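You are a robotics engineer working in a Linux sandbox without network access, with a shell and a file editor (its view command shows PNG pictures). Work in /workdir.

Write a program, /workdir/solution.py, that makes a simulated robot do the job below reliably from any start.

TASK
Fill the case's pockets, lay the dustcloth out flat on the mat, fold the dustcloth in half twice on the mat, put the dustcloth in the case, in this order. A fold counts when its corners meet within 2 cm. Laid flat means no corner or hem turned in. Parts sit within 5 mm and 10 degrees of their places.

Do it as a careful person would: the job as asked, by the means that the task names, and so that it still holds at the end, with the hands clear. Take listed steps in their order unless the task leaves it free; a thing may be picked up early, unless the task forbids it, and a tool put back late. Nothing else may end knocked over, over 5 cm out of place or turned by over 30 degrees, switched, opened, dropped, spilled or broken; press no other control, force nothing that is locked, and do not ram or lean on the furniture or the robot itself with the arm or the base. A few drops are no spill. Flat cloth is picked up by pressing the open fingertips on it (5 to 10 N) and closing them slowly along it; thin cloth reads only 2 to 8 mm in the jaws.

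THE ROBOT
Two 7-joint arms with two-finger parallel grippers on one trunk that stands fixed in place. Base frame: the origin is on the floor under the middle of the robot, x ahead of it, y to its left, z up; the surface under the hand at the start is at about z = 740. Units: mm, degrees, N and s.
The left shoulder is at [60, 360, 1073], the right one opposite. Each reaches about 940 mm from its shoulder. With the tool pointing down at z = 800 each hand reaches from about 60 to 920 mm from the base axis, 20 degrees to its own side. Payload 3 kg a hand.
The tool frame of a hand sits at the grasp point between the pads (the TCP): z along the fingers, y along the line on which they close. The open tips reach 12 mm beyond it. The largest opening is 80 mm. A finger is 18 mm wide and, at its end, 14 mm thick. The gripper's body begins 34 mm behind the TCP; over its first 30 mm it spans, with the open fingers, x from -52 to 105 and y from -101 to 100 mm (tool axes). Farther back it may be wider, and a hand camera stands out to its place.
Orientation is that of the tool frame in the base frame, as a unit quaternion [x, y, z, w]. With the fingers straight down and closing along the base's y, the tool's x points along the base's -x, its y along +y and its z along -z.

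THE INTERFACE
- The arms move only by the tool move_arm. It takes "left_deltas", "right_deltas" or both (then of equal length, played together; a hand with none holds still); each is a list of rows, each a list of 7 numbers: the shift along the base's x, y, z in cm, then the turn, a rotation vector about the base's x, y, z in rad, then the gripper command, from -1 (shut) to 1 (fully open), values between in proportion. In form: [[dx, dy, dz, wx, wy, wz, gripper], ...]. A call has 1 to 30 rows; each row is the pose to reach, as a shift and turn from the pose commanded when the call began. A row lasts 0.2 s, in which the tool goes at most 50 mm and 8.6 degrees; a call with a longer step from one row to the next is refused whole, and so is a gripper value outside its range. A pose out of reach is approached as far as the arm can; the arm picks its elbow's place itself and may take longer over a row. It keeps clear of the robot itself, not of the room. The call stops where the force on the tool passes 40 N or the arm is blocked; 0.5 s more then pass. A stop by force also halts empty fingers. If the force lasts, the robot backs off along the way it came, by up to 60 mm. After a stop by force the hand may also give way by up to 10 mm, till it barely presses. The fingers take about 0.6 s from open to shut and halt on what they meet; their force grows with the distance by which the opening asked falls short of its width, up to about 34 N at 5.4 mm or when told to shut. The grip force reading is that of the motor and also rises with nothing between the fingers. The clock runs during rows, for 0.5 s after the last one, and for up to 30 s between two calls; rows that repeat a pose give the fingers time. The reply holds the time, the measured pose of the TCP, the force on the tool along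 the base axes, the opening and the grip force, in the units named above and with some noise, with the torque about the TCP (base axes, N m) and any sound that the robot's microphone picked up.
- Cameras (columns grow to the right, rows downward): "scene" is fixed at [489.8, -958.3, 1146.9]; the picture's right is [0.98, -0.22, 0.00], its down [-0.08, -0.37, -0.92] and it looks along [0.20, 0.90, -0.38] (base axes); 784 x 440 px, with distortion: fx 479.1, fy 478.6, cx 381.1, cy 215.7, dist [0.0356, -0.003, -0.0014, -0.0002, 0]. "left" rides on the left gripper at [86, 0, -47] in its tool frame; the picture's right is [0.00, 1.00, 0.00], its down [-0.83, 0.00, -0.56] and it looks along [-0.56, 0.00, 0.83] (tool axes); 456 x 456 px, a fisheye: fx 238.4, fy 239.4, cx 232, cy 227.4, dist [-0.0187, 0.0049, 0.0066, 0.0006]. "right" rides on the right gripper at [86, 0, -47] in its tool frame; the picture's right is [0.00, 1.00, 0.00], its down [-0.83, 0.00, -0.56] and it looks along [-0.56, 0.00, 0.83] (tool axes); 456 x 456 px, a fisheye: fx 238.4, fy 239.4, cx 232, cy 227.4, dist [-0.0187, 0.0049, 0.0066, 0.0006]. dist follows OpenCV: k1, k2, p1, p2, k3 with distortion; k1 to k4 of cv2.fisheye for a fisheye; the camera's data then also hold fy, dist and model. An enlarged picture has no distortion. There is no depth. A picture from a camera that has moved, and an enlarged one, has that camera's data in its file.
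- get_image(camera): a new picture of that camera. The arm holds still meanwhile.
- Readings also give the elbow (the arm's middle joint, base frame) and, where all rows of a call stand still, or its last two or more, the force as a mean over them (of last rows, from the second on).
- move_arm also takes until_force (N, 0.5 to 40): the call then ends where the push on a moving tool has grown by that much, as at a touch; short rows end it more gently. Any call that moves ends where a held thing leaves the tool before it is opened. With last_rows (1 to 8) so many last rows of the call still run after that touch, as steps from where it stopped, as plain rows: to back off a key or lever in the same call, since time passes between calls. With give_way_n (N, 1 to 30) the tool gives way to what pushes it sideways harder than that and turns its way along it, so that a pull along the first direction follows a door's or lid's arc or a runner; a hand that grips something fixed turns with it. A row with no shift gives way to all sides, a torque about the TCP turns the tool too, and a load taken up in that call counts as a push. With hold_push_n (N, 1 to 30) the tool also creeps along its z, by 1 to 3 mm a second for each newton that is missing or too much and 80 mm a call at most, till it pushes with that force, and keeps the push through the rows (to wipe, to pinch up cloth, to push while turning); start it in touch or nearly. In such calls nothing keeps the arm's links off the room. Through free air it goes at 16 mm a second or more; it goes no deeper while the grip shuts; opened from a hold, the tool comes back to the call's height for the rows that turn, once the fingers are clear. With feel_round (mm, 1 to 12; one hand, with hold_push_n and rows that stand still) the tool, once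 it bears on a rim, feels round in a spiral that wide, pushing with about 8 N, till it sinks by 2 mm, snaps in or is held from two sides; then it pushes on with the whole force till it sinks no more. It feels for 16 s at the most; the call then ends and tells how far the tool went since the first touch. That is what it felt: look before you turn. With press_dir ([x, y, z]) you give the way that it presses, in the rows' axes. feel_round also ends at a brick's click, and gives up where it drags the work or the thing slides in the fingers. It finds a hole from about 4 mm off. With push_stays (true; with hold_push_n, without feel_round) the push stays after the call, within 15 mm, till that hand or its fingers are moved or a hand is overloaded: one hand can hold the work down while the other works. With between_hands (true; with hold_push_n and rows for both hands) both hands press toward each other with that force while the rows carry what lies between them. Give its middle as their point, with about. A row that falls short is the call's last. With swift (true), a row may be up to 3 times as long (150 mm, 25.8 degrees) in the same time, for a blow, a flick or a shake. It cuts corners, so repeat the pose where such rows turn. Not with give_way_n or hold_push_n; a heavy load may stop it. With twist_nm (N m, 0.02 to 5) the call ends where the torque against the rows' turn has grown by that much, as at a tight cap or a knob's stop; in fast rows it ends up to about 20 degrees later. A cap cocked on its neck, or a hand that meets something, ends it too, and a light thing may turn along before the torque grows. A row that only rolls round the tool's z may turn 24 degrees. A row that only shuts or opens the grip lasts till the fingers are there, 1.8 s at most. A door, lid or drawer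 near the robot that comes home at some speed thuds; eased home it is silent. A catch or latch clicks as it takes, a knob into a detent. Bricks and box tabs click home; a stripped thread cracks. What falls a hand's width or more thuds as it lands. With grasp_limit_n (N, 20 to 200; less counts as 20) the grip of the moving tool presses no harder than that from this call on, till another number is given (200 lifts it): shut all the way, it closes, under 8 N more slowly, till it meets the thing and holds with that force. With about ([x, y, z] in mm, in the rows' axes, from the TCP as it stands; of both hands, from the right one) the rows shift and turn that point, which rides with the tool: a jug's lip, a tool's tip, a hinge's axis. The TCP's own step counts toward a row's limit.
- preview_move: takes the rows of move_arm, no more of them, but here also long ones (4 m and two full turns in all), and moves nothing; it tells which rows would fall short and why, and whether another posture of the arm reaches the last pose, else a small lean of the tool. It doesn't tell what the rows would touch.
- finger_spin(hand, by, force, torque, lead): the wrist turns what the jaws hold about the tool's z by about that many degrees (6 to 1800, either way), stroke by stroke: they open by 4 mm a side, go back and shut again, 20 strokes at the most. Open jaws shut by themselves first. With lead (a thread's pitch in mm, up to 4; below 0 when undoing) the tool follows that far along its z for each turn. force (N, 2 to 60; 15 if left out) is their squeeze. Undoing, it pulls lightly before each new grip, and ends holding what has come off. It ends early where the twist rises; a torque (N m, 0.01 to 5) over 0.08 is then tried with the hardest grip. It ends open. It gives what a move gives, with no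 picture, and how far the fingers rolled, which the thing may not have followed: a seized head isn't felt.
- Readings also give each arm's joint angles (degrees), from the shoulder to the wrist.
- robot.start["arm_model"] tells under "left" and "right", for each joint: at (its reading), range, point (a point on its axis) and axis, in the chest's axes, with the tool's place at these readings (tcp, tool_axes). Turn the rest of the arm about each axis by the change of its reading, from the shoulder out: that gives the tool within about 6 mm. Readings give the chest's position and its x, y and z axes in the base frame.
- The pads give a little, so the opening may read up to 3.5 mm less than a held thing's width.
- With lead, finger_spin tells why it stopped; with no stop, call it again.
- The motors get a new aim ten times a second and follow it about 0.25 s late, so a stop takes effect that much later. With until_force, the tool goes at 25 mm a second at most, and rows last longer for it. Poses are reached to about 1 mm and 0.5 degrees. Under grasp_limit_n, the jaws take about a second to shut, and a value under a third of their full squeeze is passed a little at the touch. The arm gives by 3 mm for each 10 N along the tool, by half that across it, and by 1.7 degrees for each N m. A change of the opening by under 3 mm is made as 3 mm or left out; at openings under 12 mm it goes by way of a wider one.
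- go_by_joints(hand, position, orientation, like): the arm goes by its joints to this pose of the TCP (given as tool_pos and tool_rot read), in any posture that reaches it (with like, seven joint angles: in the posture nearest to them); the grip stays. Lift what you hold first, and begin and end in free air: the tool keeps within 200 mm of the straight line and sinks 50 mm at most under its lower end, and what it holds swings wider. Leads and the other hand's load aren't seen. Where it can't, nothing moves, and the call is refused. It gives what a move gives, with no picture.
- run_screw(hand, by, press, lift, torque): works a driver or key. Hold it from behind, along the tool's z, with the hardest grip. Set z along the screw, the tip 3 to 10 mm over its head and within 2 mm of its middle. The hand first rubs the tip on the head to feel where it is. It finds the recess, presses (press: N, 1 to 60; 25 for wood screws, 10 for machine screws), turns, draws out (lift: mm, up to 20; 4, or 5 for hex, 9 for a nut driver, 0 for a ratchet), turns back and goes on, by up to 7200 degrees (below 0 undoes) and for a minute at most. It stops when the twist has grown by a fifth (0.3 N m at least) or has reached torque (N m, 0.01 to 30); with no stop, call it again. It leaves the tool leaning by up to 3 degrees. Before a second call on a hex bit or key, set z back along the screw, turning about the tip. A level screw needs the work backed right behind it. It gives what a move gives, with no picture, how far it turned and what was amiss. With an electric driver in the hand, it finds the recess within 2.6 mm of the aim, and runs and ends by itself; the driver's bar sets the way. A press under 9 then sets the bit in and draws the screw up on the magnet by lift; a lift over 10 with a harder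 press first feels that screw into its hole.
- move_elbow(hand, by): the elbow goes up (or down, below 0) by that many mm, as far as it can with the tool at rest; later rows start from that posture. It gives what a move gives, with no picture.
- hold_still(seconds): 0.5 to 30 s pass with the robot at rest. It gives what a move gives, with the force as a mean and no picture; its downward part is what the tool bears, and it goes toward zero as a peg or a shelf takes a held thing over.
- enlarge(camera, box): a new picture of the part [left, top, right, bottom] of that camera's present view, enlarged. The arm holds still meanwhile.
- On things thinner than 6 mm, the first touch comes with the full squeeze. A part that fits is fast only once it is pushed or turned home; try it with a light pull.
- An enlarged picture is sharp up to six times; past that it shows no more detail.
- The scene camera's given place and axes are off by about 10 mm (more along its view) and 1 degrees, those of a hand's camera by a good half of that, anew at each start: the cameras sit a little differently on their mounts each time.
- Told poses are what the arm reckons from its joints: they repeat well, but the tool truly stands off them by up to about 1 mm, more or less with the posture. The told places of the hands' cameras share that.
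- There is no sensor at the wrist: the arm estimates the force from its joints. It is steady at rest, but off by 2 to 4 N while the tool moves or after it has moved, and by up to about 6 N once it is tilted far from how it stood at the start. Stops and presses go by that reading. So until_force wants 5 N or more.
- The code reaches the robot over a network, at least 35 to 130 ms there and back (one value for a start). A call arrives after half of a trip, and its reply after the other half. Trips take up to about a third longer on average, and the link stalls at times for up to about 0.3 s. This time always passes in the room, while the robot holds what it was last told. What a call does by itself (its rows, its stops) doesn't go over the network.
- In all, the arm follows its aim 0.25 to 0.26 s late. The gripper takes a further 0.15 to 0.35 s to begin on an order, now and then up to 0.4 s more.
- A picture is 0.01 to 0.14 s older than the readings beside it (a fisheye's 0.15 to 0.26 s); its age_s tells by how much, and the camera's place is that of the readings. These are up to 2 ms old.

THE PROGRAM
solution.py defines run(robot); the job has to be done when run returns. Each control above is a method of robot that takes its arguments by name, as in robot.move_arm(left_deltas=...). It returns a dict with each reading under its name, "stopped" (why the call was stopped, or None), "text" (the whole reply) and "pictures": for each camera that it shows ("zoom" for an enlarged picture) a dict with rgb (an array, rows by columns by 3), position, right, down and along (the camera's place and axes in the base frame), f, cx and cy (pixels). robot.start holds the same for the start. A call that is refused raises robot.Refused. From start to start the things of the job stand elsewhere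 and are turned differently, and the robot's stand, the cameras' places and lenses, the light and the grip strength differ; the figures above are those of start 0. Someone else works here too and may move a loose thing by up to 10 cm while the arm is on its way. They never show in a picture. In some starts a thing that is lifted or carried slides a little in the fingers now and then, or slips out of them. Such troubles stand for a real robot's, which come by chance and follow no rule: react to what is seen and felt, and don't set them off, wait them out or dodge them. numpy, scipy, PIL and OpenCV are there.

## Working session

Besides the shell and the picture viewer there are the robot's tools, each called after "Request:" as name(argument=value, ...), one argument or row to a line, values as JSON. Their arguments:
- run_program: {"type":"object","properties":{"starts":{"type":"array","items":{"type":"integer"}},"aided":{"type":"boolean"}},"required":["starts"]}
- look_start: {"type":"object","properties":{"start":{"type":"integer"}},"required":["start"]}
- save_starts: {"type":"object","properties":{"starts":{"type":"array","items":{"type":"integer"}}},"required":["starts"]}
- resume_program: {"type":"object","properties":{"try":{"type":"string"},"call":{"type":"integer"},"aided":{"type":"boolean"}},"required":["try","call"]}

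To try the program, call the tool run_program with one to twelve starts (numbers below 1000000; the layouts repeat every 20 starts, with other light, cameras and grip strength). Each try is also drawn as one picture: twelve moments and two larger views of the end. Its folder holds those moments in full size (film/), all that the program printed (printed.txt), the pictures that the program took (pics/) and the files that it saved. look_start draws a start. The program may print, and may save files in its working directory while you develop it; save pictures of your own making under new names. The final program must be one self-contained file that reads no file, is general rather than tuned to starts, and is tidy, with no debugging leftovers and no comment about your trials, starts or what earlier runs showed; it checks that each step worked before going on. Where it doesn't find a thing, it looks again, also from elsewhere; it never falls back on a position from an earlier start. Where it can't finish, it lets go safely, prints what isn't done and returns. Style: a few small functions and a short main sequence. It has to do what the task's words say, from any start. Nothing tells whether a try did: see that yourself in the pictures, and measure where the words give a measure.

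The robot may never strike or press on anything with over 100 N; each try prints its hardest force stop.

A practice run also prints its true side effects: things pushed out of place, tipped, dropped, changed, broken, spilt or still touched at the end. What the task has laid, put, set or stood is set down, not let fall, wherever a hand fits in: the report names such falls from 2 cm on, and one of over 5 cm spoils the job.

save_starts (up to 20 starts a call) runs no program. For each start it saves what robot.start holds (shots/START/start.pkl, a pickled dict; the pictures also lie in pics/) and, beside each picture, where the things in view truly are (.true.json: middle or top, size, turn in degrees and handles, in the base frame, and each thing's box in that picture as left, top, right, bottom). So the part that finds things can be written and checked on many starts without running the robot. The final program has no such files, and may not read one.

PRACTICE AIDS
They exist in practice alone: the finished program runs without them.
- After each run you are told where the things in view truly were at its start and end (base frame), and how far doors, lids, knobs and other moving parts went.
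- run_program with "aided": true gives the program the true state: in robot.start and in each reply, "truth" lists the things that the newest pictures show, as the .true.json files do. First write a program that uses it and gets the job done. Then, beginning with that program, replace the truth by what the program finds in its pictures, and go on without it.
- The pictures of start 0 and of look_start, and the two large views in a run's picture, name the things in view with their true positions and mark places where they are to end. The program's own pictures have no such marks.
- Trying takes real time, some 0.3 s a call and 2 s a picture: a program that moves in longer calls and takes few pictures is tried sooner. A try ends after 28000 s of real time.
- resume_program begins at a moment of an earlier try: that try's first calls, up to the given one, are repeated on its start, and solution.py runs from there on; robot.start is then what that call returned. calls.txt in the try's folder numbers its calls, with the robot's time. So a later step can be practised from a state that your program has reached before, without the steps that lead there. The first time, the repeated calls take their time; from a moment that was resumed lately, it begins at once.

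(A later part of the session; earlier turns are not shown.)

```bash
cd /workdir && cat dev/src/50_sight.py dev/src/30_bench.py dev/src/80_main.py && cat dev/debug.py | head -150 && cat dev/x0.py dev/x5.py
```

```text
# ---------------------------------------------------------------- seeing the cloth

SHORT_SIDE, LONG_SIDE = 293.0, 350.0
cloth_yellow = tinted(46, 30, 0.11)


@dataclass(eq=False)
class Tip:
    """A point where the cloth's outline juts out, the direction in which it points, and how like a corner it looks."""
    at: np.ndarray
    way: float
    likeness: float


class Cloth:
    """The cloth as one picture shows it, taken as lying at the plan's level."""

    def __init__(self, view, plan, outline_px):
        self.view, self.plan = view, plan
        self.mask = cv2.fillPoly(np.zeros(plan.shape, np.uint8), [outline_px], 1)
        ring = plan.world(np.vstack([outline_px, outline_px[:1]]))
        run = vec(0, np.cumsum(norm(np.diff(ring, axis=0))))
        self.outline = np.transpose([np.interp(np.arange(0, run[-1], 2.0), run, axis) for axis in ring.T])
        self.area = self.mask.sum() * plan.cell ** 2
        self.middle = plan.world(np.argwhere(self.mask).mean(0)[::-1])

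    def covers(self, points):
        return self.plan.read(self.mask, points) > 0

    def farthest(self, way):
        return self.outline[np.argmax(self.outline @ heading(way))]

    @cached_property
    def stripes(self):
        """Where the plan shows the darker stripe that runs along the hems, from 0 to 1."""
        rgb = cv2.GaussianBlur(self.view.sample(self.plan.points) / self.view.grey, (0, 0), 0.7)
        pale = np.where(grown(rgb[..., 0] > 0, -3), rgb[..., 2] / np.maximum(rgb[..., 0], 1e-3), 0)
        return np.clip((cv2.morphologyEx(pale, cv2.MORPH_BLACKHAT, disc(4)) - 0.04) / 0.05, 0, 1) * self.mask

    @cached_property
    def tips(self):
        ahead, behind = (unit(np.roll(self.outline, step, 0) - self.outline) for step in (-18, 18))
        inward = unit(ahead + behind)
        sharpness = np.where(self.covers(self.outline + 6 * inward), (ahead * behind).sum(1), -1)
        hemmed = self.plan.read(cv2.dilate(self.stripes, disc(9)), self.outline)
        hemmed = np.min([np.mean([np.roll(hemmed, side * step) for step in range(6, 24)], 0) for side in (1, -1)], 0)
        sharpest = (sharpness == maximum_filter1d(sharpness, 21, mode="wrap")) & (sharpness > -0.8)
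        return [Tip(self.outline[i], bearing(-inward[i]), hemmed[i] - abs(sharpness[i]) / 2) for i in np.flatnonzero(sharpest)]

    def hem_between(self, one, other):
        """The share of the way between two tips along which the hem's stripe can be followed, and that course."""
        along, steps = unit(other.at - one.at), np.arange(15, norm(other.at - one.at) - 15, 2.0)
        offsets = np.arange(-34.0, 35)
        band = one.at + steps[:, None, None] * along + offsets[:, None] * np.cross(UP, along)
        stripe = self.plan.read(self.stripes, band)
        totals = [np.where(np.abs(offsets) < 18, stripe[0], -np.inf)]
        for row in stripe[1:]:
            totals.append(row + maximum_filter1d(totals[-1], 3))
        course = [np.argmax(np.where(np.abs(offsets) < 18, totals[-1], -np.inf))]
        for total in totals[-2::-1]:
            course.append(np.argmax(np.where(np.abs(offsets - offsets[course[-1]]) < 2, total, -np.inf)))
        return totals[-1][course[0]] / len(steps), band[np.arange(len(steps)), course[::-1]]

    def fit(self, size):
        """The pose of the rectangle of this size (along x, along y) that fits the outline best, and the widest gap."""
        def gaps(x, points):
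            return (np.abs(Pose(self.middle + vec(x[:2], 0), turn(x[2])).inverse()(points)[:, :2]) - vec(size) / 2).max(1)

        best = min((least_squares(gaps, [0, 0, yaw], args=(self.outline[::3],), loss="soft_l1") for yaw in (0, -40, 40, 80)),
                   key=lambda fit: fit.cost).x
        pose = Pose(self.middle + vec(best[:2], 0), turn(wrap(best[2], 180)))
        corner_gaps = norm(pose(block(*size, 0))[:, None] - self.outline).min(1)
        return pose, max(np.abs(gaps(best, self.outline)).max(), corner_gaps.max() - 2)


def out_of_sight(bench, view, plan, other_hand):
    """The part of a plan where other yellow things may show: the leaflet, the wall, the pockets and the other hand."""
    pockets = bench.case(block(135, 250, 95) + [107, 0, 0])
    hidden = (plan.points[..., 0] > bench.mat.at[0] + 205) | (plan.points[..., 1] > bench.wall_y)
    for points in pockets, other_hand.pose(hand_points(0)):
        hidden |= plan.footprint(view.cast(points, plan.origin[2]))
    return hidden


def find_cloth(bench, view, plan, other_hand):
    """The largest yellow patch, with those parts of it that the light has bleached; or None."""
    red, shown = np.float32(view.sample(plan.points)[..., 0]), ~out_of_sight(bench, view, plan, other_hand)
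    yellow = cloth_yellow(*view.colours(plan)) & shown
    if yellow.sum() * plan.cell ** 2 < 3000:
        return None
    bright, on_table = np.percentile(red[yellow], 90), shown & (red > 0) & (plan.points[..., 0] > bench.edge_x + 3)
    bleached = on_table & (red > max(0.8 * bright, 1.15 * np.percentile(red[on_table & ~yellow], 40))) & ~table_green(*view.colours(plan))
    patch = yellow & (red > 0.35 * bright) | bleached
    brighter_side = 2 * red > cv2.dilate(red, disc(4)) + cv2.erode(red, disc(4))
    found = blobs(grown(patch, -3) | patch & brighter_side, least=5000 / plan.cell ** 2)
    return Cloth(view, plan, max(found, key=cv2.contourArea)) if found else None


def see_cloth(bench, near):
    """Looks for the cloth from above with a free hand, first near the given point and then elsewhere."""
    rig, spots = bench.rig, [near] + [bench.mat.at + [-30, y, 0] for y in (0, 300, -330, 150, -150)]
    for _ in range(9):
        spot = vec(np.clip(spots.pop(0)[:2], [660, bench.case.at[1]], [770, bench.wall_y - 220]), bench.mat.at[2] + 1)
        hand = rig.left if has_cloth(rig.right) or (spot[1] > 140 and not has_cloth(rig.left)) else rig.right
        other, plan = rig.other(hand), Plan(spot, 290, 380, 1.0)
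        goals = {hand: hand.gazing(spot, 380, (0, 20, 0)), other: aside(other)}
        hover(rig, {hand: vec(goal[:6], FULL_OPENING) for hand, goal in goals.items() if not has_cloth(hand)})
        view = hand.look()
        cloth = find_cloth(bench, view, plan, other)
        if cloth and (has_cloth(other) or abs(cloth.middle[1] - spot[1]) < 110 or not spots or norm(cloth.middle - near) < 30):
            view = hand.look(surroundings(cloth.outline, 20))
            bench.cloth = find_cloth(bench, view, plan, other) or cloth
            say("cloth", bench.cloth.middle, round(bench.cloth.area / 1025), tcloth() and (tcloth()[0].astype(int).tolist(), tcloth()[1], tgaps()))
            return bench.cloth
        if cloth:
            near = cloth.middle
            spots.insert(0, near)
        if not spots:
            break
    raise Trouble("the dustcloth was not found")
# ---------------------------------------------------------------- the bench

def hand_points(opening):
    """Points on the outside of a hand, in its tool frame."""
    fingers = [lattice([-9, 0, 9], [side * (opening / 2 + out)], [z])
               for side in (1, -1) for out, z in ((0, 12), (7, 12), (14, 12), (14, -8), (21, -20), (28, -30))]
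    across = np.linspace(-100, 100, 26)
    return np.vstack([*fingers, lattice([-22, -11, 0, 11, 22], across, [-34]), lattice([-32, 32], across, [-60, -80, -100]),
                      lattice([-52, -40], [-16, 0, 16], [-35, -55, -78]), lattice([70, 88, 105], [-15, 0, 15], [-34, -50]),
                      rings((45, -110), (45, -150), (50, -200)), rings((45, -110), sides=12) - [45, 45, 0]])


def hull_at(waypoint):
    return Pose(waypoint[:3], tool_turn(waypoint[3:6]))(hand_points(waypoint[6]))


class Bench:
    """Where things were last seen."""

    plan = Plan(vec(780, 0, TABLE_Z), 390, 780, 3)

    def __init__(self, rig):
        self.rig, self.mat, self.case, self.parts = rig, None, None, {}
        self.edge_x, self.wall_y, self.cloth, self.shifts = None, None, None, []

    @property
    def lane(self):
        """The y along which the cloth is spread: on the mat, but a little away from the case."""
        return self.mat.at[1] + 20

    @property
    def foam_z(self):
        return self.case.at[2] + CASE_SIZE[2]

    def place_case(self, case):
        """Notes the case's new pose; the parts that stand in it have gone along."""
        for part, pose in self.parts.items():
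            if self.floor(pose.at) > self.mat.at[2]:
                self.parts[part] = case * self.case.inverse() * pose
        self.case = case

    def pocket(self, part):
        return self.case * Pose(vec(part.pocket_at, CASE_SIZE[2]), turn(0))

    def floor(self, point):
        """The level of the mat, the bay's floor or the foam under a point."""
        x, y, _ = self.case.inverse()(point)
        if abs(x) > CASE_SIZE[0] / 2 or abs(y) > CASE_SIZE[1] / 2:
            return self.mat.at[2]
        return self.foam_z if x > BAY_MIDDLE[0] + BAY_SIZE[0] / 2 else self.case(BAY_MIDDLE)[2]

    def heights(self, margin, without=None):
        """The lowest level at which a hand keeps a margin from everything, over the whole plan."""
        heights = np.full(self.plan.shape, self.mat.at[2] + 1)
        leaflet = self.mat.at[2] + 1.3 * (self.plan.points[..., 0] - self.mat.at[0] - MAT_SIZE[0] / 2 - 15)
        case, bay = (self.plan.footprint(self.case(box)) for box in (block(*CASE_SIZE), block(*BAY_SIZE, 0) + BAY_MIDDLE))
        tops = [(case, self.case(BAY_MIDDLE)[2] + 1), (case & ~bay, self.foam_z + 1.5), (self.plan.points[..., 1] > self.wall_y, 1500)]
        for part, pose in self.parts.items():
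            if part is not without:
                tops.append((self.plan.footprint(pose(part.body)), pose(part.body)[:, 2].max() + margin * 0.7))
        for footprint, top in tops:
            heights = np.maximum(heights, top * grown(footprint, margin / self.plan.cell))
        return np.maximum(heights, leaflet)

    def overlap(self, heights, points):
        """By how much the points would have to rise to be clear of the heights."""
        return (self.plan.read(heights, points) - points[:, 2]).max()

    def travel(self, hand, goal, load=NO_LOAD, without=None):
        """Takes a hand and its load to a waypoint, or as far down to it as is clear, and no higher than need be."""
        hand.raise_elbow()
        heights, points = self.heights(15, without), np.vstack([hand_points(max(hand.reading("width"), goal[6])), load])
        way = np.linspace(hand.here, goal, 25)
        floors = np.array([w[2] + 10 + self.overlap(heights, Pose(w[:3], tool_turn(w[3:6]))(points)) for w in way])
        arch = np.minimum(np.maximum.accumulate(floors), np.maximum.accumulate(floors[::-1])[::-1])
        way[:, 2] = np.maximum(np.linspace(*np.maximum(way[:, 2], floors)[[0, -1]], 25), maximum_filter1d(arch, 9))
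        way[1:, 6] = goal[6]
        self.rig.move({hand: [*way[::4], vec(goal[:2], max(goal[2], floors[-1]), goal[3:])]})


def parking(hand):
    return hand.waypoint(vec(450, 330 * hand.side, 1080), (180, 0, 0), FULL_OPENING)


def first_look(bench):
    """Finds the mat and the case, and from the mat's grey the colour cast of each camera."""
    rig = bench.rig
    rig.move({hand: [hand.toward(vec(hand.pose.at[:2], max(hand.pose.at[2], 1000)), opening=FULL_OPENING)] for hand in rig.hands})
    for x, shift, z in ((600, 0, 1100), (620, -120, 1150), (620, 120, 1150), (540, 0, 1200)):
        rig.move({hand: [hand.waypoint(vec(x, 230 * hand.side + shift, z), (180, 0, 0))] for hand in rig.hands})
        views = {hand: hand.look() for hand in rig.hands}
        bench.mat = find_mat(views[rig.right]) or find_mat(views[rig.left])
        if bench.mat:
            spots = bench.mat(lattice(range(-150, 150, 5), range(-180, 180, 5), [0]))
            for hand, view in views.items():
                hand.grey = view.grey = np.median(view.sample(spots[None])[0][view.clear(spots)], 0).astype(np.float32)
            bench.case = find_case(views[rig.right])
            if bench.case:
                return
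    raise Trouble("the mat and the case were not found")


def calibrate(bench):
    """Measures how the hand cameras sit, from views of the bench at several places and attitudes."""
    rig, middle = bench.rig, bench.mat.at + 20 * UP
    views = {hand: [] for hand in rig.hands}
    for distance in (250, 290):
        for x, y, facing, lean in ((20, -110, 180, 0), (20, 110, 180, 0), (-90, 0, 180, 10), (0, 0, 90, -12),
                                   (-90, 0, 80, 30), (30, 110, 10, 5), (30, -110, 10, 5), (70, 0, 10, 38)):
            rig.move({hand: [hand.gazing(middle + [x, y + 290 * hand.side, 0], distance, (facing * hand.side, lean, 0))]
                      for hand in rig.hands})
            for hand in rig.hands:
                views[hand].append(hand.look())
        mounts = [fit_mount(views[hand], Plan(middle + [80, 290 * hand.side, 0], 340, 400, 1.0)) for hand in rig.hands]
        say("mounts", *[m if m is None else vec(m[:3], np.degrees(m[3:]) * 10) for m in mounts])
        if all(mount is not None for mount in mounts):
            rig.left.mount, rig.right.mount = mounts
            return views
    raise Trouble("the hand cameras could not be calibrated")


def survey(bench, hand, target, distance=350):
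    bench.travel(hand, hand.gazing(target, distance, (10 * hand.side, 12, 0)))
    return hand.look()


def measure_table(bench):
    """Finds the table's front edge and its end at the wall, and the mat's place more exactly."""
    rig = bench.rig
    for shift in (0, -40, 40):
        rig.move({hand: [hand.gazing(vec(670, bench.mat.at[1] + y + shift, TABLE_Z), 380, (0, 20, 0))]
                  for hand, y in ((rig.left, 340), (rig.right, -10))})
        right_view, left_view = rig.right.look(), rig.left.look()
        bench.mat = find_mat(right_view) or bench.mat
        front, side = (vec(bench.mat(spot)[:2], TABLE_Z) for spot in ([-170, 0, 0], [-40, 200, 0]))
        to_edge, to_wall = find_table_end(right_view, front, 180), find_table_end(left_view, side + [0, 250, 0], 90)
        say("table", bench.mat.at, to_edge and front[0] - to_edge, to_wall and side[1] + 250 + to_wall)
        if to_edge and to_wall:
            bench.edge_x, bench.wall_y = front[0] - to_edge, side[1] + 250 + to_wall
            return
    raise Trouble("the table's edges were not found")
# ---------------------------------------------------------------- the job

def withdraw(bench):
    """Lets go of whatever is still held, low down, and takes the hands clear."""
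    rig = bench.rig
    if bench.cloth:
        put_down(bench)
    with suppress(Mishap):
        hover(rig, {hand: vec(aside(hand)[:6], FULL_OPENING) for hand in rig.hands})


def run(robot):
    bench = Bench(Rig(robot))
    undone = "the pockets are not filled and the dustcloth is not stowed"
    try:
        first_look(bench)
        calibrate(bench)
        measure_table(bench)
        checkpoint(bench, "cpa")
        fill_pockets(bench)
        checkpoint(bench, "cpb")
        undone = "the dustcloth is not folded and in the case"
        stow_cloth(bench)
    except (Trouble, Mishap) as trouble:
        print(f"Not done: {undone} ({trouble}).")
    withdraw(bench)


# ======== DEV RECORDER
import pickle as _pk, time as _time
def _log(*a):
    with open('log.txt', 'a') as f: print(*a, file=f)
MAX_CALLS, MAX_REAL, VERBOSE = 1400, 3600, 70
class _Rec:
    def __init__(s, robot):
        s._r = robot; s.start = robot.start; s.Refused = robot.Refused; s.shots = []; s.last = robot.start; s.n = 0; s.count = 0; s.t0 = _time.time(); s.tag = ''; s.truth = robot.start.get('truth')
    def __getattr__(s, name):
        f = getattr(s._r, name)
        def g(**k):
            if s.count > MAX_CALLS or _time.time() - s.t0 > MAX_REAL: raise SystemExit('dev limit')
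            s.count += 1
            r = f(**k); s.n += 1
            if 'left_tool_pos' in r: s.last = r
            if r.get('truth'): s.truth = r['truth']
            if r.get('stopped') and 'as was asked' not in r['stopped']: _log('   [stop]', s.n, r['stopped'][:int(VERBOSE)], r.get('left_contact_force'), r.get('right_contact_force'), *([r.get(h + k) for h in ('left', 'right') for k in ('_tool_pos', '_elbow', '_joint angles')] if 'blocked' in r['stopped'] or 'limit' in r['stopped'] else []))
            odd = [l[:10]+'..'+l[-75:] for l in r.get('text', '').split('\n') if any(w in l for w in ('sound', 'short', 'leant', 'heard', 'thud'))]
            if odd and name != 'move_elbow': _log('   [text]', s.n, odd)
            if 'left_elbow' in r and _RIG and r['left_elbow'][1] > 400: _log('   [elbow]', s.n, r['left_elbow'], r['left_joint angles'])
            for c, p in r.get('pictures', {}).items():
                p = dict(p); p['cam'] = k.get('camera'); p['tag'] = f'c{s.n} {s.tag}'; p['truth'] = r.get('truth'); p['call'] = s.n
                p['read'] = {a: b for a, b in s.last.items() if a not in ('pictures', 'text', 'arm_model', 'truth')}
                p['mount'] = getattr(_RIG[0], k.get('camera'), None).mount.copy() if _RIG and k.get('camera') in ('left', 'right') else None
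                s.shots.append(p)
            return r
        return g
_RIG = []
_rig_init = Rig.__init__
def _init(self, robot):
    _rig_init(self, robot); _RIG[:] = [self]
Rig.__init__ = _init
def say(*a):
    r = _RIG[0].robot
    _log(f"[{r.n} t{r.last['time']}]", *[np.round(x, 1) if isinstance(x, (np.ndarray, float)) else x for x in a])
def truth(name):
    for t in _RIG[0].robot.truth or []:
        if t['name'] == name: return t
np.set_printoptions(suppress=True, linewidth=200)
def _wrap(fn):
    def run(robot):
        rec = _Rec(robot); t0 = _time.time()
        try: fn(rec)
        finally:
            _pk.dump(rec.shots, open('shots.pkl', 'wb')); _log('real', round(_time.time() - t0), 'cpu', round(_time.process_time()))
    return run
import glob as _glob
def checkpoint(bench, name='cp', **extra):
    rig = bench.rig; rig.rest(0.5); r = rig.robot
    state = dict(time=r.last['time'], pos=vec(r.last['left_tool_pos'], r.last['right_tool_pos']), call=r.n, lens={c: dict(p) for c, p in r.start['pictures'].items()},
                 hands={h.name: (h.mount, h.grey, h.opening) for h in rig.hands}, mat=(bench.mat.at, bench.mat.rot.as_quat()), case=(bench.case.at, bench.case.rot.as_quat()),
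                 parts={p.name: (q.at, q.rot.as_quat()) for p, q in bench.parts.items()}, extra=extra, table=(bench.edge_x, bench.wall_y))
    _pk.dump(state, open(f'{name}_{r.n}.pkl', 'wb')); say('CHECKPOINT', name, r.n)
def restore(robot):
    best = None
    for f in _glob.glob('/workdir/runs/*/cp*.pkl'):
        s = _pk.load(open(f, 'rb'))
        d = abs(s['time'] - robot.start['time']) + norm(s['pos'] - vec(robot.start['left_tool_pos'], robot.start['right_tool_pos']))
        if best is None or d < best[0]: best = d, s, f
    d, s, f = best; _log('restored', f, d)
    robot.start = dict(robot.start, pictures=s['lens']); robot.n = s['call']
    bench = Bench(Rig(robot)); P = lambda a: Pose(a[0], Rotation.from_quat(a[1]))
    for h in bench.rig.hands: h.mount, h.grey, h.opening = s['hands'][h.name]
    bench.mat, bench.case = P(s['mat']), P(s['case'])
    bench.parts = {p: P(s['parts'][p.name]) for p in PARTS if p.name in s['parts']}
    bench.extra = s['extra']; bench.edge_x, bench.wall_y = s.get('table', (530, bench.mat.at[1] + 565))
    return bench
def tcloth():
    t = truth('dustcloth')
    return t and (np.array(t['own_corners']), t.get('lies_open'))
def scene():
    _RIG[0].robot.get_image(camera='scene')

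def tgaps():
    t = tcloth()
    if t: return [round(float(norm(t[0][i] - t[0][j]))) for i, j in combinations(range(4), 2)]
MAX_REAL=1400
MAX_REAL=500
def T(label):
    _RIG[0].robot.tag=label; scene(); t=tcloth()
    say('T',label, t and t[0].astype(int).tolist(), t and max(tgaps()))
def fold_again(bench):
    def held(share, z, tilt):
        return {hand: with_tips_at(hand, vec(start[hand] + share * (end[hand] - start[hand]), z),
                                   tipped(tipped(outward(hand), tilt, 0), 3.8, -90 * hand.side)) for hand in rig.hands}
    rig, strip = bench.rig, see_cloth(bench, vec(700, 0, 0))
    far_x = np.percentile(strip.outline[strip.outline[:, 0] > strip.farthest(0)[0] - 15, 0], 60)
    near_sides, far_sides = sides_at(strip, bench.edge_x + 15), sides_at(strip, far_x - 25)
    say("strip", far_x, vec(near_sides), vec(far_sides))
    hook(rig, {hand: vec(bench.edge_x - 6, y - 15 * hand.side) for hand, y in zip(rig.hands, near_sides)})
    T('hooked')
    start = {hand: hand.pose(12 * UP)[:2] for hand in rig.hands}
    end = {hand: vec(2 * far_x - STRIP_SIZE[0] - start[hand][0] - 13, y - 15 * hand.side) for hand, y in zip(rig.hands, far_sides)}
    say(*start.values(), *end.values())
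    rig.move(together(held(0.03, 775, 48)), speed=12, spin=4); T('up')
    rig.move(together(held(0.2, 825, 35), held(0.45, 850, 15)), speed=12, spin=4); T('top')
    rig.move(together(held(0.7, 825, 0), held(0.9, 782, -5), held(1, 762, -5)), speed=12, spin=4); T('down')
    rig.move({hand: [hand.toward(opening=20)] * 3 + [hand.toward(hand.pose.at + shift, opening=20)
                                                     for shift in ([2, 0, 35], [-20, 30 * hand.side, 90])] for hand in rig.hands}, speed=8)
def bite_crease(bench, off=0):
    rig, hand = bench.rig, bench.rig.right
    pose = see_packet(bench, vec(730, 0, 0), 24)
    inward = heading(pose.yaw)
    spot = pose([5 - PACKET_SIZE[0] / 2, -off * far_hand(bench).side, 0])
    goal = standing(hand, vec(spot[:2], bench.mat.at[2] + 0.6), (pose.yaw - 90, 0, 0), 50)
    hover(rig, {hand: raised(goal, 14)})
    rig.move({hand: [goal]}, speed=1.5)
    shut_slowly(rig, [hand], 22, inward)
    return pose
def tow(start, way, path, length):
    tail, out = start + length * heading(way), []
    for a, b in zip([start, *path], path):
        for k in range(1, 9):
            p = a + (b - a) * k / 8
            tail = p + length * unit((tail - p) * [1, 1, 0])
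        out.append(bearing(tail - p))
    return out
def put_in_case(bench):
    rig, hand = bench.rig, bench.rig.right
    pose = bite_crease(bench, 10); T('bitten')
    at = hand.pose.at; bay = bench.case(BAY_MIDDLE)
    path = [vec(at[0] - 15, at[1] - 5, 790), vec(at[0] - 45, at[1] - 45, 800), vec(at[0] - 55, at[1] - 95, 805), vec(bay[0] - 40, bay[1] + 240, 810), vec(bay[0] - 8, bay[1] + 190, 825), vec(bay[0], bay[1] + 140, 835)]
    ways = tow(at, pose.yaw, path, 100); say(vec(ways))
    W = [hand.waypoint(p, tipped((w - 90, 0, 0), 25, w)) for p, w in zip(path, ways)]
    rig.move({hand: W[:3]}, speed=10, spin=4); T('half turned')
    rig.move({hand: W[3:]}, speed=10, spin=4); T('at wall')
    def over_bay(x, y, z, tilt=0):
        return hand.waypoint(bench.case(BAY_MIDDLE + [x, y, z]), tipped((bench.case.yaw, 0, 0), tilt, bench.case.yaw + 90))
    rig.move({hand: [over_bay(0, 90, 88, 25), over_bay(0, 30, 70, 20)]}, speed=10, spin=3); T('over wall')
    rig.move({hand: [over_bay(0, -30, 50, 12), over_bay(0, -75, 34)]}, speed=10, spin=3); T('in')
    release(rig, [hand], (0, -15, 10), 24)
    see_packet(bench, bench.case(BAY_MIDDLE), 99)
def run(robot):
    bench=restore(robot); rig=bench.rig
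    fold_again(bench)
    put_in_case(bench)
```

```bash
cd /workdir && cat dev/src/40_parts.py
```

```text
# ---------------------------------------------------------------- planning the parts' moves

@dataclass
class Transfer:
    """How a hand takes a part and where it lets go: held is the part's pose in the tool frame."""
    part: Part
    hand: Hand
    held: Pose
    target: Pose = None
    fills: bool = False

    @cached_property
    def width(self):
        return np.ptp(self.held(self.part.body)[:, 1])

    @property
    def holds(self):
        return self.hand.opening == 0 and self.width - 8 < self.hand.reading("width") < self.width + 3

    def opening(self, play):
        return min(self.width + play, FULL_OPENING)

    def waypoint(self, pose, rise=0.0):
        tool = pose * self.held.inverse()
        return self.hand.waypoint(tool.at + rise * UP, attitude_of(tool.rot))


def grips(part, pose):
    """The tool poses from which the part can be gripped where it stands or lies."""
    at = pose(part.grip_height * UP)
    if is_upright(pose):
        facings = pose.yaw + np.arange(0, 360, 15 if part.is_round else 90)
        return [Pose(at, tool_turn((facing, lean, 0))) for lean in (20, 30, 10, 0, 40) for facing in facings]
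    at[2] = max(at[2] + 3, pose(part.body)[:, 2].min() + 20)
    return [Pose(at + abs(roll) / 4 * UP, tool_turn((bearing(pose.rot.apply(-UP)) + way, lean, roll)))
            for lean in (50, 35, 20, 0, -20) for way in (0, 180) for roll in ((0, 15, -15, 28, -28) if lean < 50 else (0,))]


def seat_depth(part):
    return 35 if part is DRIVER else POCKET_DEPTH


def seat(bench, part, yaw=0):
    return bench.pocket(part) * Pose(-seat_depth(part) * UP, turn(yaw))


def plan_transfer(bench, hand, part, pose, targets, may_drop=0.0):
    """The handiest way to take the part to one of the target poses without touching anything else, or None."""
    def strain(tool):
        facing, lean, roll = attitude_of(tool.rot)
        return abs(wrap(facing - bearing(tool.at - hand.shoulder) - 15 * hand.side)) / 3 + abs(lean - 20) + 5 * abs(roll)

    def possible(tool, opening, slack):
        return (hand.reaches(tool.at, attitude_of(tool.rot), stretch)
                and bench.overlap(heights, tool(hand_points(opening))) <= slack)

    for margin, slack, stretch in (15, 0, 0), (15, may_drop, 0), (6, may_drop, 10):
        heights = bench.heights(margin, without=part)
        for grip in sorted(grips(part, pose), key=strain):
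            transfer = Transfer(part, hand, grip.inverse() * pose)
            if possible(grip, transfer.opening(22), 0):
                for transfer.target in sorted(targets, key=lambda target: strain(target * transfer.held.inverse())):
                    if possible(transfer.target * transfer.held.inverse(), transfer.opening(12), slack):
                        return transfer
    return None


def plan_filling(bench, part, pose=None):
    step = 5 if part is DRIVER else 15 if part.is_round else 180
    transfer = plan_transfer(bench, bench.rig.right, part, pose or bench.parts[part],
                             [seat(bench, part, yaw) for yaw in range(0, 360, step)], 8)
    if transfer:
        transfer.fills = True
    return transfer


def resting(part, rot, spot):
    body = rot.apply(part.body)
    return Pose(spot - vec(body.mean(0)[:2], body[:, 2].min()), rot)


def plan_shift(bench, part):
    """A move of the part to an open spot on the mat: if possible so that it can go to its pocket from there, or else
    so that it lies better to hand."""
    def crowding(spot):
        nearest = min([norm(other.at - spot) for other in bench.parts.values() if other is not pose], default=140)
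        return norm(spot - bench.mat([-50, -60, 0])) + 4 * max(140 - nearest, 0)

    pose, heights = bench.parts[part], bench.heights(24, without=part)
    turned = [] if is_upright(pose) else [turn(way - bearing(pose.rot.apply(-UP))) * pose.rot for way in (-45, -20, -70, -110)]
    upright = [turn(yaw) for yaw in range(0, 360, 15) if part.is_round or abs(wrap(yaw, 180)) < 35]
    for rots in [turned] if part is DRIVER else [upright, turned]:
        for spot in sorted(bench.mat(lattice(range(-120, 61, 30), range(-160, 150, 30), [0])), key=crowding)[:12]:
            targets = [resting(part, rot, spot) for rot in rots]
            targets = [target for target in targets if bench.overlap(heights, target(part.body)) < 2]
            for hand in bench.rig.hands[::-1] if targets else ():
                transfer = plan_transfer(bench, hand, part, pose, targets)
                if transfer:
                    return transfer
    return None


def plan_move(bench, loose):
    """The next move: into a pocket, or else to a better place. The wax stick waits, as it would be in the box's way."""
    found = [part for part in loose if part in bench.parts]
    due = [part for part in found if part is not WAX or BOX not in found]
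    handy = [part for part in due if bench.floor(bench.parts[part].at) < bench.foam_z]
    for part in handy:
        if transfer := plan_filling(bench, part):
            return transfer
    for part in sorted(found, key=lambda part: bench.shifts.count(part)):
        if transfer := plan_shift(bench, part):
            return transfer
    return None


# ---------------------------------------------------------------- filling the pockets

def over(hand, point, attitude):
    """The waypoint that has the camera straight above a point."""
    attitude = attitude[0], max(attitude[1], 10), 0
    return hand.waypoint(point + 150 * UP - tool_turn(attitude).apply(LENS), attitude)


def surroundings(points, margin=14):
    return np.vstack([points + margin * way for way in COMPASS[::9]])


def locate_parts(bench, parts):
    """Looks for the parts on the mat, and from further places, the case among them, as long as any is missing."""
    missing, hand = list(parts), bench.rig.right
    spots = [bench.mat([-40, 0, 0]), bench.mat([-110, 130, 0]), bench.case([30, 40, 40]),
             *bench.mat([[-110, -130, 0], [60, 130, 0], [60, -130, 0]]), bench.case([0, -140, 0])]
    for spot in spots:
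        view = survey(bench, hand, spot)
        for part in list(missing):
            pose = find_part(view, part, bench.floor)
            if pose and view.clear(pose(part.body)).all():
                bench.parts[part] = pose
                missing.remove(part)
        if not missing:
            break
    for part in missing:
        bench.parts.pop(part, None)


def locate_case(bench, attitude=(-10, 12, 0), load=NO_LOAD, without=None):
    hand = bench.rig.right
    bench.travel(hand, hand.gazing(bench.case.at + [60, 0, 0], 380, attitude), load, without)
    bench.place_case(find_case(hand.look()) or bench.case)


def locate_pocket(bench, part, attitude, load=NO_LOAD):
    """Looks straight down into the part's pocket and puts the case's known place right by it."""
    hand, without = bench.rig.right, part if len(load) else None
    for _ in range(3):
        expected = bench.pocket(part)
        bench.travel(hand, over(hand, expected.at, attitude), load, without)
        pocket = find_pocket(hand.look(surroundings(expected(part.pocket), 20)), part, expected)
        if pocket:
            bench.place_case(pocket * Pose(-vec(part.pocket_at, CASE_SIZE[2]), turn(0)))
            if norm(pocket.at - expected.at) < 8:
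                return
        else:
            locate_case(bench, attitude, load, without)
    raise Mishap(f"the pocket for the {part.name} was not found")


def is_seated(bench, part):
    hand, place = bench.rig.right, seat(bench, part)
    bench.travel(hand, over(hand, bench.pocket(part).at + 20 * UP, (-10, 25)))
    pose = find_part(hand.look(surroundings(place(part.body))), part, lambda _: place.at[2], place.at, seated=True)
    say("seated?", part.name, pose and pose.at - place.at, truth(part.name) and (truth(part.name)["centre"], truth(part.name)["tilt"]))
    if pose and norm(pose.at - place.at) < 4.5:
        bench.parts[part] = pose
        return True
    return False


def look_closely(bench, transfer):
    """Finds the part from straight above. Gives the transfer as planned anew for that pose."""
    part, hand = transfer.part, transfer.hand
    pose = bench.parts[part]
    middle = pose(part.shape.mean(0))
    bench.travel(hand, over(hand, middle, transfer.waypoint(pose)[3:6]))
    seen = find_part(hand.look(surroundings(pose(part.body))), part, bench.floor, middle)
    if seen and norm((seen(part.shape.mean(0)) - middle)[:2]) < 14:
        bench.parts[part] = seen
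        anew = plan_filling(bench, part) if transfer.fills else None
        anew = anew or plan_shift(bench, part)
        if anew and anew.hand is hand:
            return anew
    raise Mishap(f"the {part.name} is not where it seemed")


def take(bench, transfer):
    hand, part, pose = transfer.hand, transfer.part, bench.parts[transfer.part]
    grip = transfer.waypoint(pose)
    say("take", part.name, pose.at, truth(part.name) and truth(part.name)["centre"], grip)
    bench.travel(hand, vec(grip[:6], transfer.opening(22)))
    if not (hand.go(grip[:3], grip[3:6], until_force=12) and hand.go(grip[:3], grip[3:6])):
        raise Mishap(f"the fingers met something at the {part.name}")
    bench.rig.play({hand: [hand.toward(opening=0)] * 3})
    transfer.held = hand.pose.inverse() * pose
    transfer.held.at[1] -= transfer.held(part.shape.mean(0))[1]
    say("gripped", hand.reading("width"), transfer.width, hand.pose.at - grip[:3], hand.reading("contact_force"))
    if not transfer.holds:
        raise Slip(f"the {part.name} is not in the hand")


def let_go(hand, opening):
    hand.rig.move({hand: [hand.toward(opening=opening)] * 3 + [hand.toward(hand.pose.at + 45 * UP, opening=opening)]}, speed=20)


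def set_down(bench, transfer, target):
    hand, part, goal = transfer.hand, transfer.part, transfer.waypoint(target, -1)
    bench.travel(hand, goal, transfer.held(part.body), without=part)
    hand.go(goal[:3], goal[3:6], until_force=6)
    let_go(hand, transfer.opening(12))
    bench.parts[part] = target


def insert(bench, transfer):
    """Lowers the held part into its pocket, feeling for it if it meets the rim, and lets go."""
    def depth():
        return bench.foam_z - (hand.pose * transfer.held).at[2]

    hand, part, rig = transfer.hand, transfer.part, bench.rig
    yaw, load = transfer.target.yaw - bench.case.yaw, transfer.held(part.body)
    if part is not DRIVER:
        locate_pocket(bench, part, transfer.waypoint(transfer.target)[3:6], load)
    place = seat(bench, part, yaw)
    above, goal = transfer.waypoint(place, seat_depth(part) + 5), transfer.waypoint(place)
    hull = (place * transfer.held.inverse())(hand_points(transfer.opening(12)))
    goal[2] += max(bench.overlap(bench.heights(6, part), hull), 0)
    bench.travel(hand, raised(above, 18), load, without=part)
    if not hand.go(above[:3], above[3:6], until_force=10):
        raise Mishap(f"the {part.name} met something over its pocket")
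    if not transfer.holds:
        raise Slip(f"the {part.name} is not in the hand")
    hand.go(above[:3], above[3:6])
    hand.go(goal[:3], goal[3:6], until_force=8)
    say("insert", part.name, "depth", depth(), "aimed", seat_depth(part) - (goal[2] - transfer.waypoint(place)[2]), hand.pose.at - goal[:3], hand.reading("contact_force"), goal)
    if depth() < 3.5:
        rig.play({hand: [hand.toward()] * 2}, hold_push_n=8, feel_round=5, press_dir=[0, 0, -1])
        hand.go(vec(hand.pose.at[:2], goal[2]), until_force=8)
        say("felt", hand.pose.at - goal[:3], depth())
    if depth() < 3.5:
        raise Mishap(f"the {part.name} would not go in")
    let_go(hand, transfer.opening(12))
    bench.parts[part] = place


def free_hand(bench, transfer):
    """After a mishap: stands a part that is still held back where it was, and lifts the open hand."""
    hand = transfer.hand
    with suppress(Mishap):
        if transfer.holds:
            set_down(bench, transfer, bench.parts[transfer.part])
            return
    with suppress(Mishap):
        let_go(hand, max(hand.opening, transfer.opening(22)))


def move_part(bench, transfer):
    """Carries a transfer out; whether the part has come to rest in its pocket remains to be seen."""
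    rig, part = bench.rig, transfer.part
    say("plan", part.name, transfer.fills, transfer.hand.name, transfer.waypoint(bench.parts[part]), transfer.waypoint(transfer.target))
    try:
        if transfer.fills and part is DRIVER:
            locate_pocket(bench, part, (-10, 25))
        if transfer.hand is rig.left:
            bench.travel(rig.right, parking(rig.right))
        transfer = look_closely(bench, transfer)
        take(bench, transfer)
        if transfer.fills:
            insert(bench, transfer)
        else:
            bench.shifts.append(part)
            set_down(bench, transfer, transfer.target)
    except Mishap as mishap:
        say("mishap", mishap)
        free_hand(bench, transfer)
    if transfer.hand is rig.left:
        bench.travel(rig.left, parking(rig.left))


def fill_pockets(bench):
    def by_pocket(part):
        return part in bench.parts and norm((bench.parts[part].at - bench.pocket(part).at)[:2]) < 12

    bench.travel(bench.rig.left, parking(bench.rig.left))
    loose = list(PARTS)
    for _ in range(26):
        with suppress(Mishap):
            loose = [part for part in loose if not (by_pocket(part) and is_seated(bench, part))]
            if not loose:
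                return
            locate_parts(bench, loose)
            loose = [part for part in loose if not (by_pocket(part) and is_seated(bench, part))]
            transfer = plan_move(bench, loose)
            if transfer:
                move_part(bench, transfer)
    raise Trouble("not in its pocket: " + ", ".join(part.name for part in loose))
```

```bash
cd /workdir && for s in 0 3 4 11 12; do echo == $s; grep -E "cloth \[|packet|strip|shut 22|hooked|in bay" runs/113_start$s/log.txt | tail -n 12 | cut -c1-230; done; ls runs | tail -n 30
```

```text
== 0
[263 t509.2] cloth [674.7 -52.5 743. ] 102 ([[827, -230, 744], [821, 126, 743], [527, 119, 741], [530, -232, 741]], 1.0, [356, 460, 297, 294, 461, 351])
[278 t547.2] CHECKPOINT cpstrip 278
[283 t553.0] cloth [659.3 -16.3 743. ] 50 ([[804, 73, 743], [802, 72, 744], [510, 67, 732], [513, 69, 726]], 0.5, [2, 294, 292, 292, 290, 7])
[283 t553.0] strip 801.8 [  72. -107.] [  73. -105.]
[288 t569.5] hooked 2.2 2.2
[293 t583.1] CHECKPOINT cppacket 293
[301 t596.8] cloth [724.9 -15.8 743. ] 26 ([[801, 72, 743], [800, 70, 744], [804, 66, 747], [798, 70, 751]], 0.27, [2, 8, 9, 6, 7, 8])
[301 t596.8] packet 3.5 [724.9 -16.3 743. ] -0.1 [5.1 5.7] 12.5
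[305 t609.9] shut 22 ('right', 2.8)
[314 t631.7] cloth [ 676.2 -432.4  743. ] 26 ([[594, -358, 745], [596, -358, 746], [599, -357, 749], [592, -373, 751]], 0.25, [2, 6, 16, 4, 16, 18])
[314 t631.7] packet 6.3 [ 676.4 -433.   743. ] 87.3 [8.4 6.3] 18.6
[314 t631.7] in bay [ -2. -19.]
== 3
[301 t590.2] cloth [677.4 -51.2 743. ] 102 ([[827, -230, 748], [823, 125, 743], [528, 121, 741], [531, -231, 741]], 1.0, [355, 461, 296, 295, 460, 352])
[316 t633.8] CHECKPOINT cpstrip 316
[321 t639.7] cloth [660.  -16.8 743. ] 50 ([[803, 72, 743], [799, 72, 744], [511, 66, 732], [510, 67, 730]], 0.51, [4, 292, 293, 288, 289, 2])
[321 t639.7] strip 803.0 [  71. -107.] [  73.6 -105. ]
[326 t656.4] hooked 2.2 2.2
[331 t670.8] CHECKPOINT cppacket 331
[340 t685.6] cloth [728.5 -14.4 743. ] 27 ([[802, 71, 743], [802, 69, 744], [807, 68, 751], [800, 72, 750]], 0.27, [2, 10, 7, 9, 7, 8])
[340 t685.6] packet 4.8 [728.7 -15.1 743. ] 0.0 [8.  7.1] 18.5
[344 t699.3] shut 22 ('right', 2.4)
[353 t721.4] cloth [ 679.5 -434.5  743. ] 26 ([[597, -360, 745], [599, -361, 746], [599, -360, 753], [593, -375, 748]], 0.26, [2, 8, 16, 7, 15, 17])
[353 t721.4] packet 6.4 [ 679.9 -434.7  743. ] 87.9 [7.5 8.1] 18.4
[353 t721.4] in bay [  2.8 -20.8]
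== 4
[295 t583.9] cloth [675.4 -54.6 743. ] 103 ([[825, -228, 746], [821, 124, 745], [527, 114, 743], [531, -238, 741]], 1.0, [352, 454, 294, 294, 464, 352])
[310 t626.6] CHECKPOINT cpstrip 310
[315 t632.5] cloth [659.5 -13.1 743. ] 49 ([[801, 73, 743], [800, 74, 744], [510, 69, 728], [512, 69, 723]], 0.5, [2, 291, 290, 290, 289, 5])
[315 t632.5] strip 801.0 [  74. -105.] [  77. -100.]
[320 t648.9] hooked 2.6 2.0
[325 t662.4] CHECKPOINT cppacket 325
[334 t678.1] cloth [726.5 -10.9 743. ] 27 ([[799, 71, 743], [803, 71, 743], [806, 71, 743], [795, 74, 748]], 0.26, [4, 7, 7, 3, 10, 12])
[334 t678.1] packet 4.8 [726.2 -11.6 743. ] -0.5 [8.3 5.5] 18.0
[338 t692.3] shut 22 ('right', 2.6)
[347 t714.6] cloth [ 679.2 -432.1  743. ] 26 ([[596, -360, 745], [595, -358, 745], [595, -359, 746], [592, -377, 749]], 0.25, [2, 2, 18, 1, 20, 18])
[347 t714.6] packet 8.6 [ 679.6 -431.8  743. ] -89.4 [8.1 7.1] 18.6
[347 t714.6] in bay [ -1. -18.]
== 11
[418 t886.5] cloth [677.6  60.5 743. ] 101 ([[531, -118, 743], [530, 229, 741], [823, 242, 749], [826, -112, 743]], 0.99, [347, 464, 295, 293, 452, 354])
[433 t929.2] CHECKPOINT cpstrip 433
[439 t935.9] cloth [657.6  15.4 743. ] 51 ([[515, -71, 747], [514, -68, 743], [808, -68, 743], [809, -49, 746]], 0.5, [5, 293, 295, 294, 296, 19])
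[439 t935.9] strip 805.0 [104. -74.] [105. -69.]
[444 t950.4] hooked 3.9 2.2
[449 t964.1] CHECKPOINT cppacket 449
[458 t979.1] cloth [729.5  17.2 743. ] 26 ([[802, -69, 744], [801, -65, 750], [805, -68, 743], [810, -50, 746]], 0.26, [7, 3, 21, 9, 18, 19])
[458 t979.1] packet 6.5 [729.3  17.3 743. ] 0.8 [7.9 6.7] 18.1
[462 t992.3] shut 22 ('right', 2.1)
[471 t1015.3] cloth [ 681.5 -329.6  743. ] 27 ([[773, -292, 764], [770, -290, 759], [773, -258, 745], [759, -268, 747]], 0.26, [6, 39, 33, 35, 27, 17])
[471 t1015.3] packet 8.3 [ 679.7 -328.   743. ] 84.2 [12.3  8.8] 27.1
[471 t1015.3] in bay [  5.  -14.4]
== 12
[366 t768.2] cloth [ 678.3 -335.2  743. ] 27 ([[763, -264, 747], [766, -263, 745], [770, -288, 748], [762, -260, 753]], 0.25, [4, 25, 7, 25, 9, 30])
[366 t768.2] packet 12.1 [ 676.4 -334.5  743. ] 89.0 [15.8  8.6] 33.5
[366 t768.2] in bay [ -1. -11.]
[374 t780.6] cloth [ 678.4 -335.4  743. ] 27 ([[763, -264, 747], [766, -263, 745], [770, -288, 748], [762, -260, 753]], 0.25, [4, 25, 7, 25, 9, 30])
[390 t825.2] cloth [684.4   9.3 743. ] 32 ([[705, 160, 743], [744, 157, 743], [641, -42, 744], [658, -42, 742]], 0.31, [39, 212, 207, 224, 217, 17])
[406 t867.0] cloth [650.7 204.5 743. ] 49 ([[746, 91, 743], [682, 433, 747], [695, 198, 751], [606, 18, 743]], 0.45, [348, 119, 158, 235, 422, 201])
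[423 t914.6] cloth [635.5  50.3 743. ] 49 ([[749, 0, 743], [583, 240, 743], [758, 117, 743], [605, -177, 741]], 0.48, [292, 117, 228, 214, 418, 331])
[440 t959.9] cloth [744.9  75.7 743. ] 83 ([[861, -97, 743], [849, 231, 743], [658, 263, 743], [592, -79, 747]], 0.8, [328, 413, 270, 194, 403, 348])
[454 t1002.4] cloth [633.3  75.6 743. ] 72 ([[736, -100, 747], [735, 248, 743], [535, 244, 655], [531, -99, 652]], 0.73, [348, 409, 226, 219, 413, 343])
[462 t1020.2] cloth [721.5  73.  743. ] 103 ([[875, -98, 748], [866, 250, 743], [573, 245, 743], [581, -107, 747]], 0.99, [348, 457, 294, 293, 457, 352])
[472 t1037.3] cloth [677.6  63.1 743. ] 103 ([[825, -113, 747], [822, 240, 743], [529, 236, 741], [531, -115, 744]], 1.0, [353, 458, 294, 293, 459, 351])
[480 t1052.5] cloth [670.2  62.8 743. ] 103 ([[817, -114, 747], [815, 240, 743], [521, 236, 740], [522, -115, 744]], 1.0, [354, 458, 295, 294, 460, 351])
097_start4
098_start4
099_start4
100_start4
101_start4
102_start4
103_start4
104_start4
105_start4
106_start4
107_start4
108_start4
109_start4
110_start0
110_start1
110_start2
110_start5
111_start11
111_start3
111_start6
111_start7
112_start7
113_start0
113_start1
113_start11
113_start12
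113_start2
113_start3
113_start4
113_start5
```

```bash
cd /workdir && cut -c1-200 runs/112_start7/log.txt | tail -n 30
```

```text
restored /workdir/runs/111_start7/cpstrip_344.pkl 0.3162277660167997
[344 t687.8] elbow right -74.5
[345 t689.5] elbow right -24.1 [  -3.3   47.4   14.1   84.8   10.6   38.4 -180.9]
[350 t694.0] cloth [658.6 -17.  743. ] 51 ([[806, 69, 743], [799, 71, 743], [514, 68, 728], [510, 67, 737]], 0.5, [7, 292, 296, 285, 289, 10])
[350 t694.0] strip 803.0 [  71. -105.] [  71. -108.]
[355 t710.0] hooked 3.2 2.1
[356 t710.0] T hooked [[801, 74, 743], [799, 71, 743], [511, 65, 754], [509, 66, 757]] 292
[356 t710.0] [522.9  55. ] [521.3 -90. ] [779.1  56. ] [780.7 -93. ]
[358 t711.5] T up [[800, 75, 743], [799, 71, 743], [518, 65, 784], [516, 66, 786]] 287
[360 t714.8] T top [[800, 75, 743], [799, 71, 743], [633, 64, 865], [633, 65, 867]] 208
[362 t718.8] T down [[801, 74, 743], [800, 71, 743], [780, 66, 779], [781, 67, 780]] 43
[363 t723.3] elbow right -77.7
[364 t724.9] elbow right -17.0 [ 11.7  51.3   8.7  70.8  -2.   62.1 -71.8]
[369 t730.3] cloth [730.6 -16.5 743. ] 27 ([[801, 74, 744], [800, 71, 743], [807, 65, 750], [811, 65, 748]], 0.27, [3, 12, 14, 12, 13, 4])
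[369 t730.3] packet 9.2 [730.5 -18.2 743. ] -1.0 (185.69790649414062, 153.63235473632812)
[373 t744.2] shut 22 ('right', 4.3)
[374 t744.2] T bitten [[804, 74, 744], [800, 71, 743], [814, 64, 750], [817, 64, 747]] 19
[374 t744.2] [ 1.8 20.3 41.2 65.2 88.5 92.6]
[376 t748.7] T half turned [[670, 37, 744], [670, 33, 743], [679, 33, 752], [682, 35, 749]] 14
[378 t753.5] T at wall [[590, -176, 743], [593, -179, 743], [598, -171, 751], [598, -168, 749]] 13
[380 t756.6] T over wall [[594, -268, 764], [597, -270, 763], [599, -262, 774], [600, -261, 768]] 14
[382 t759.7] T in [[593, -361, 746], [594, -363, 745], [599, -362, 751], [599, -357, 750]] 9
[383 t762.9] elbow right -147.3
[384 t764.5] elbow right -37.1 [ -26.7   32.7   14.5  108.4  -11.8   40.3 -185.7]
[384 t764.5] elbow left -69.1
[385 t765.8] elbow left -35.9 [ -15.4  -17.2   21.7  144.     8.3   52.3 -119.8]
[390 t769.1] cloth [ 681.6 -433.1  743. ] 27 ([[593, -361, 746], [594, -363, 745], [599, -362, 751], [600, -357, 750]], 0.26, [2, 8, 9, 8, 10, 5])
[390 t769.1] packet 7.2 [ 682.5 -433.3  743. ] -89.9 (153.0, 182.0)
real 170 cpu 5
```

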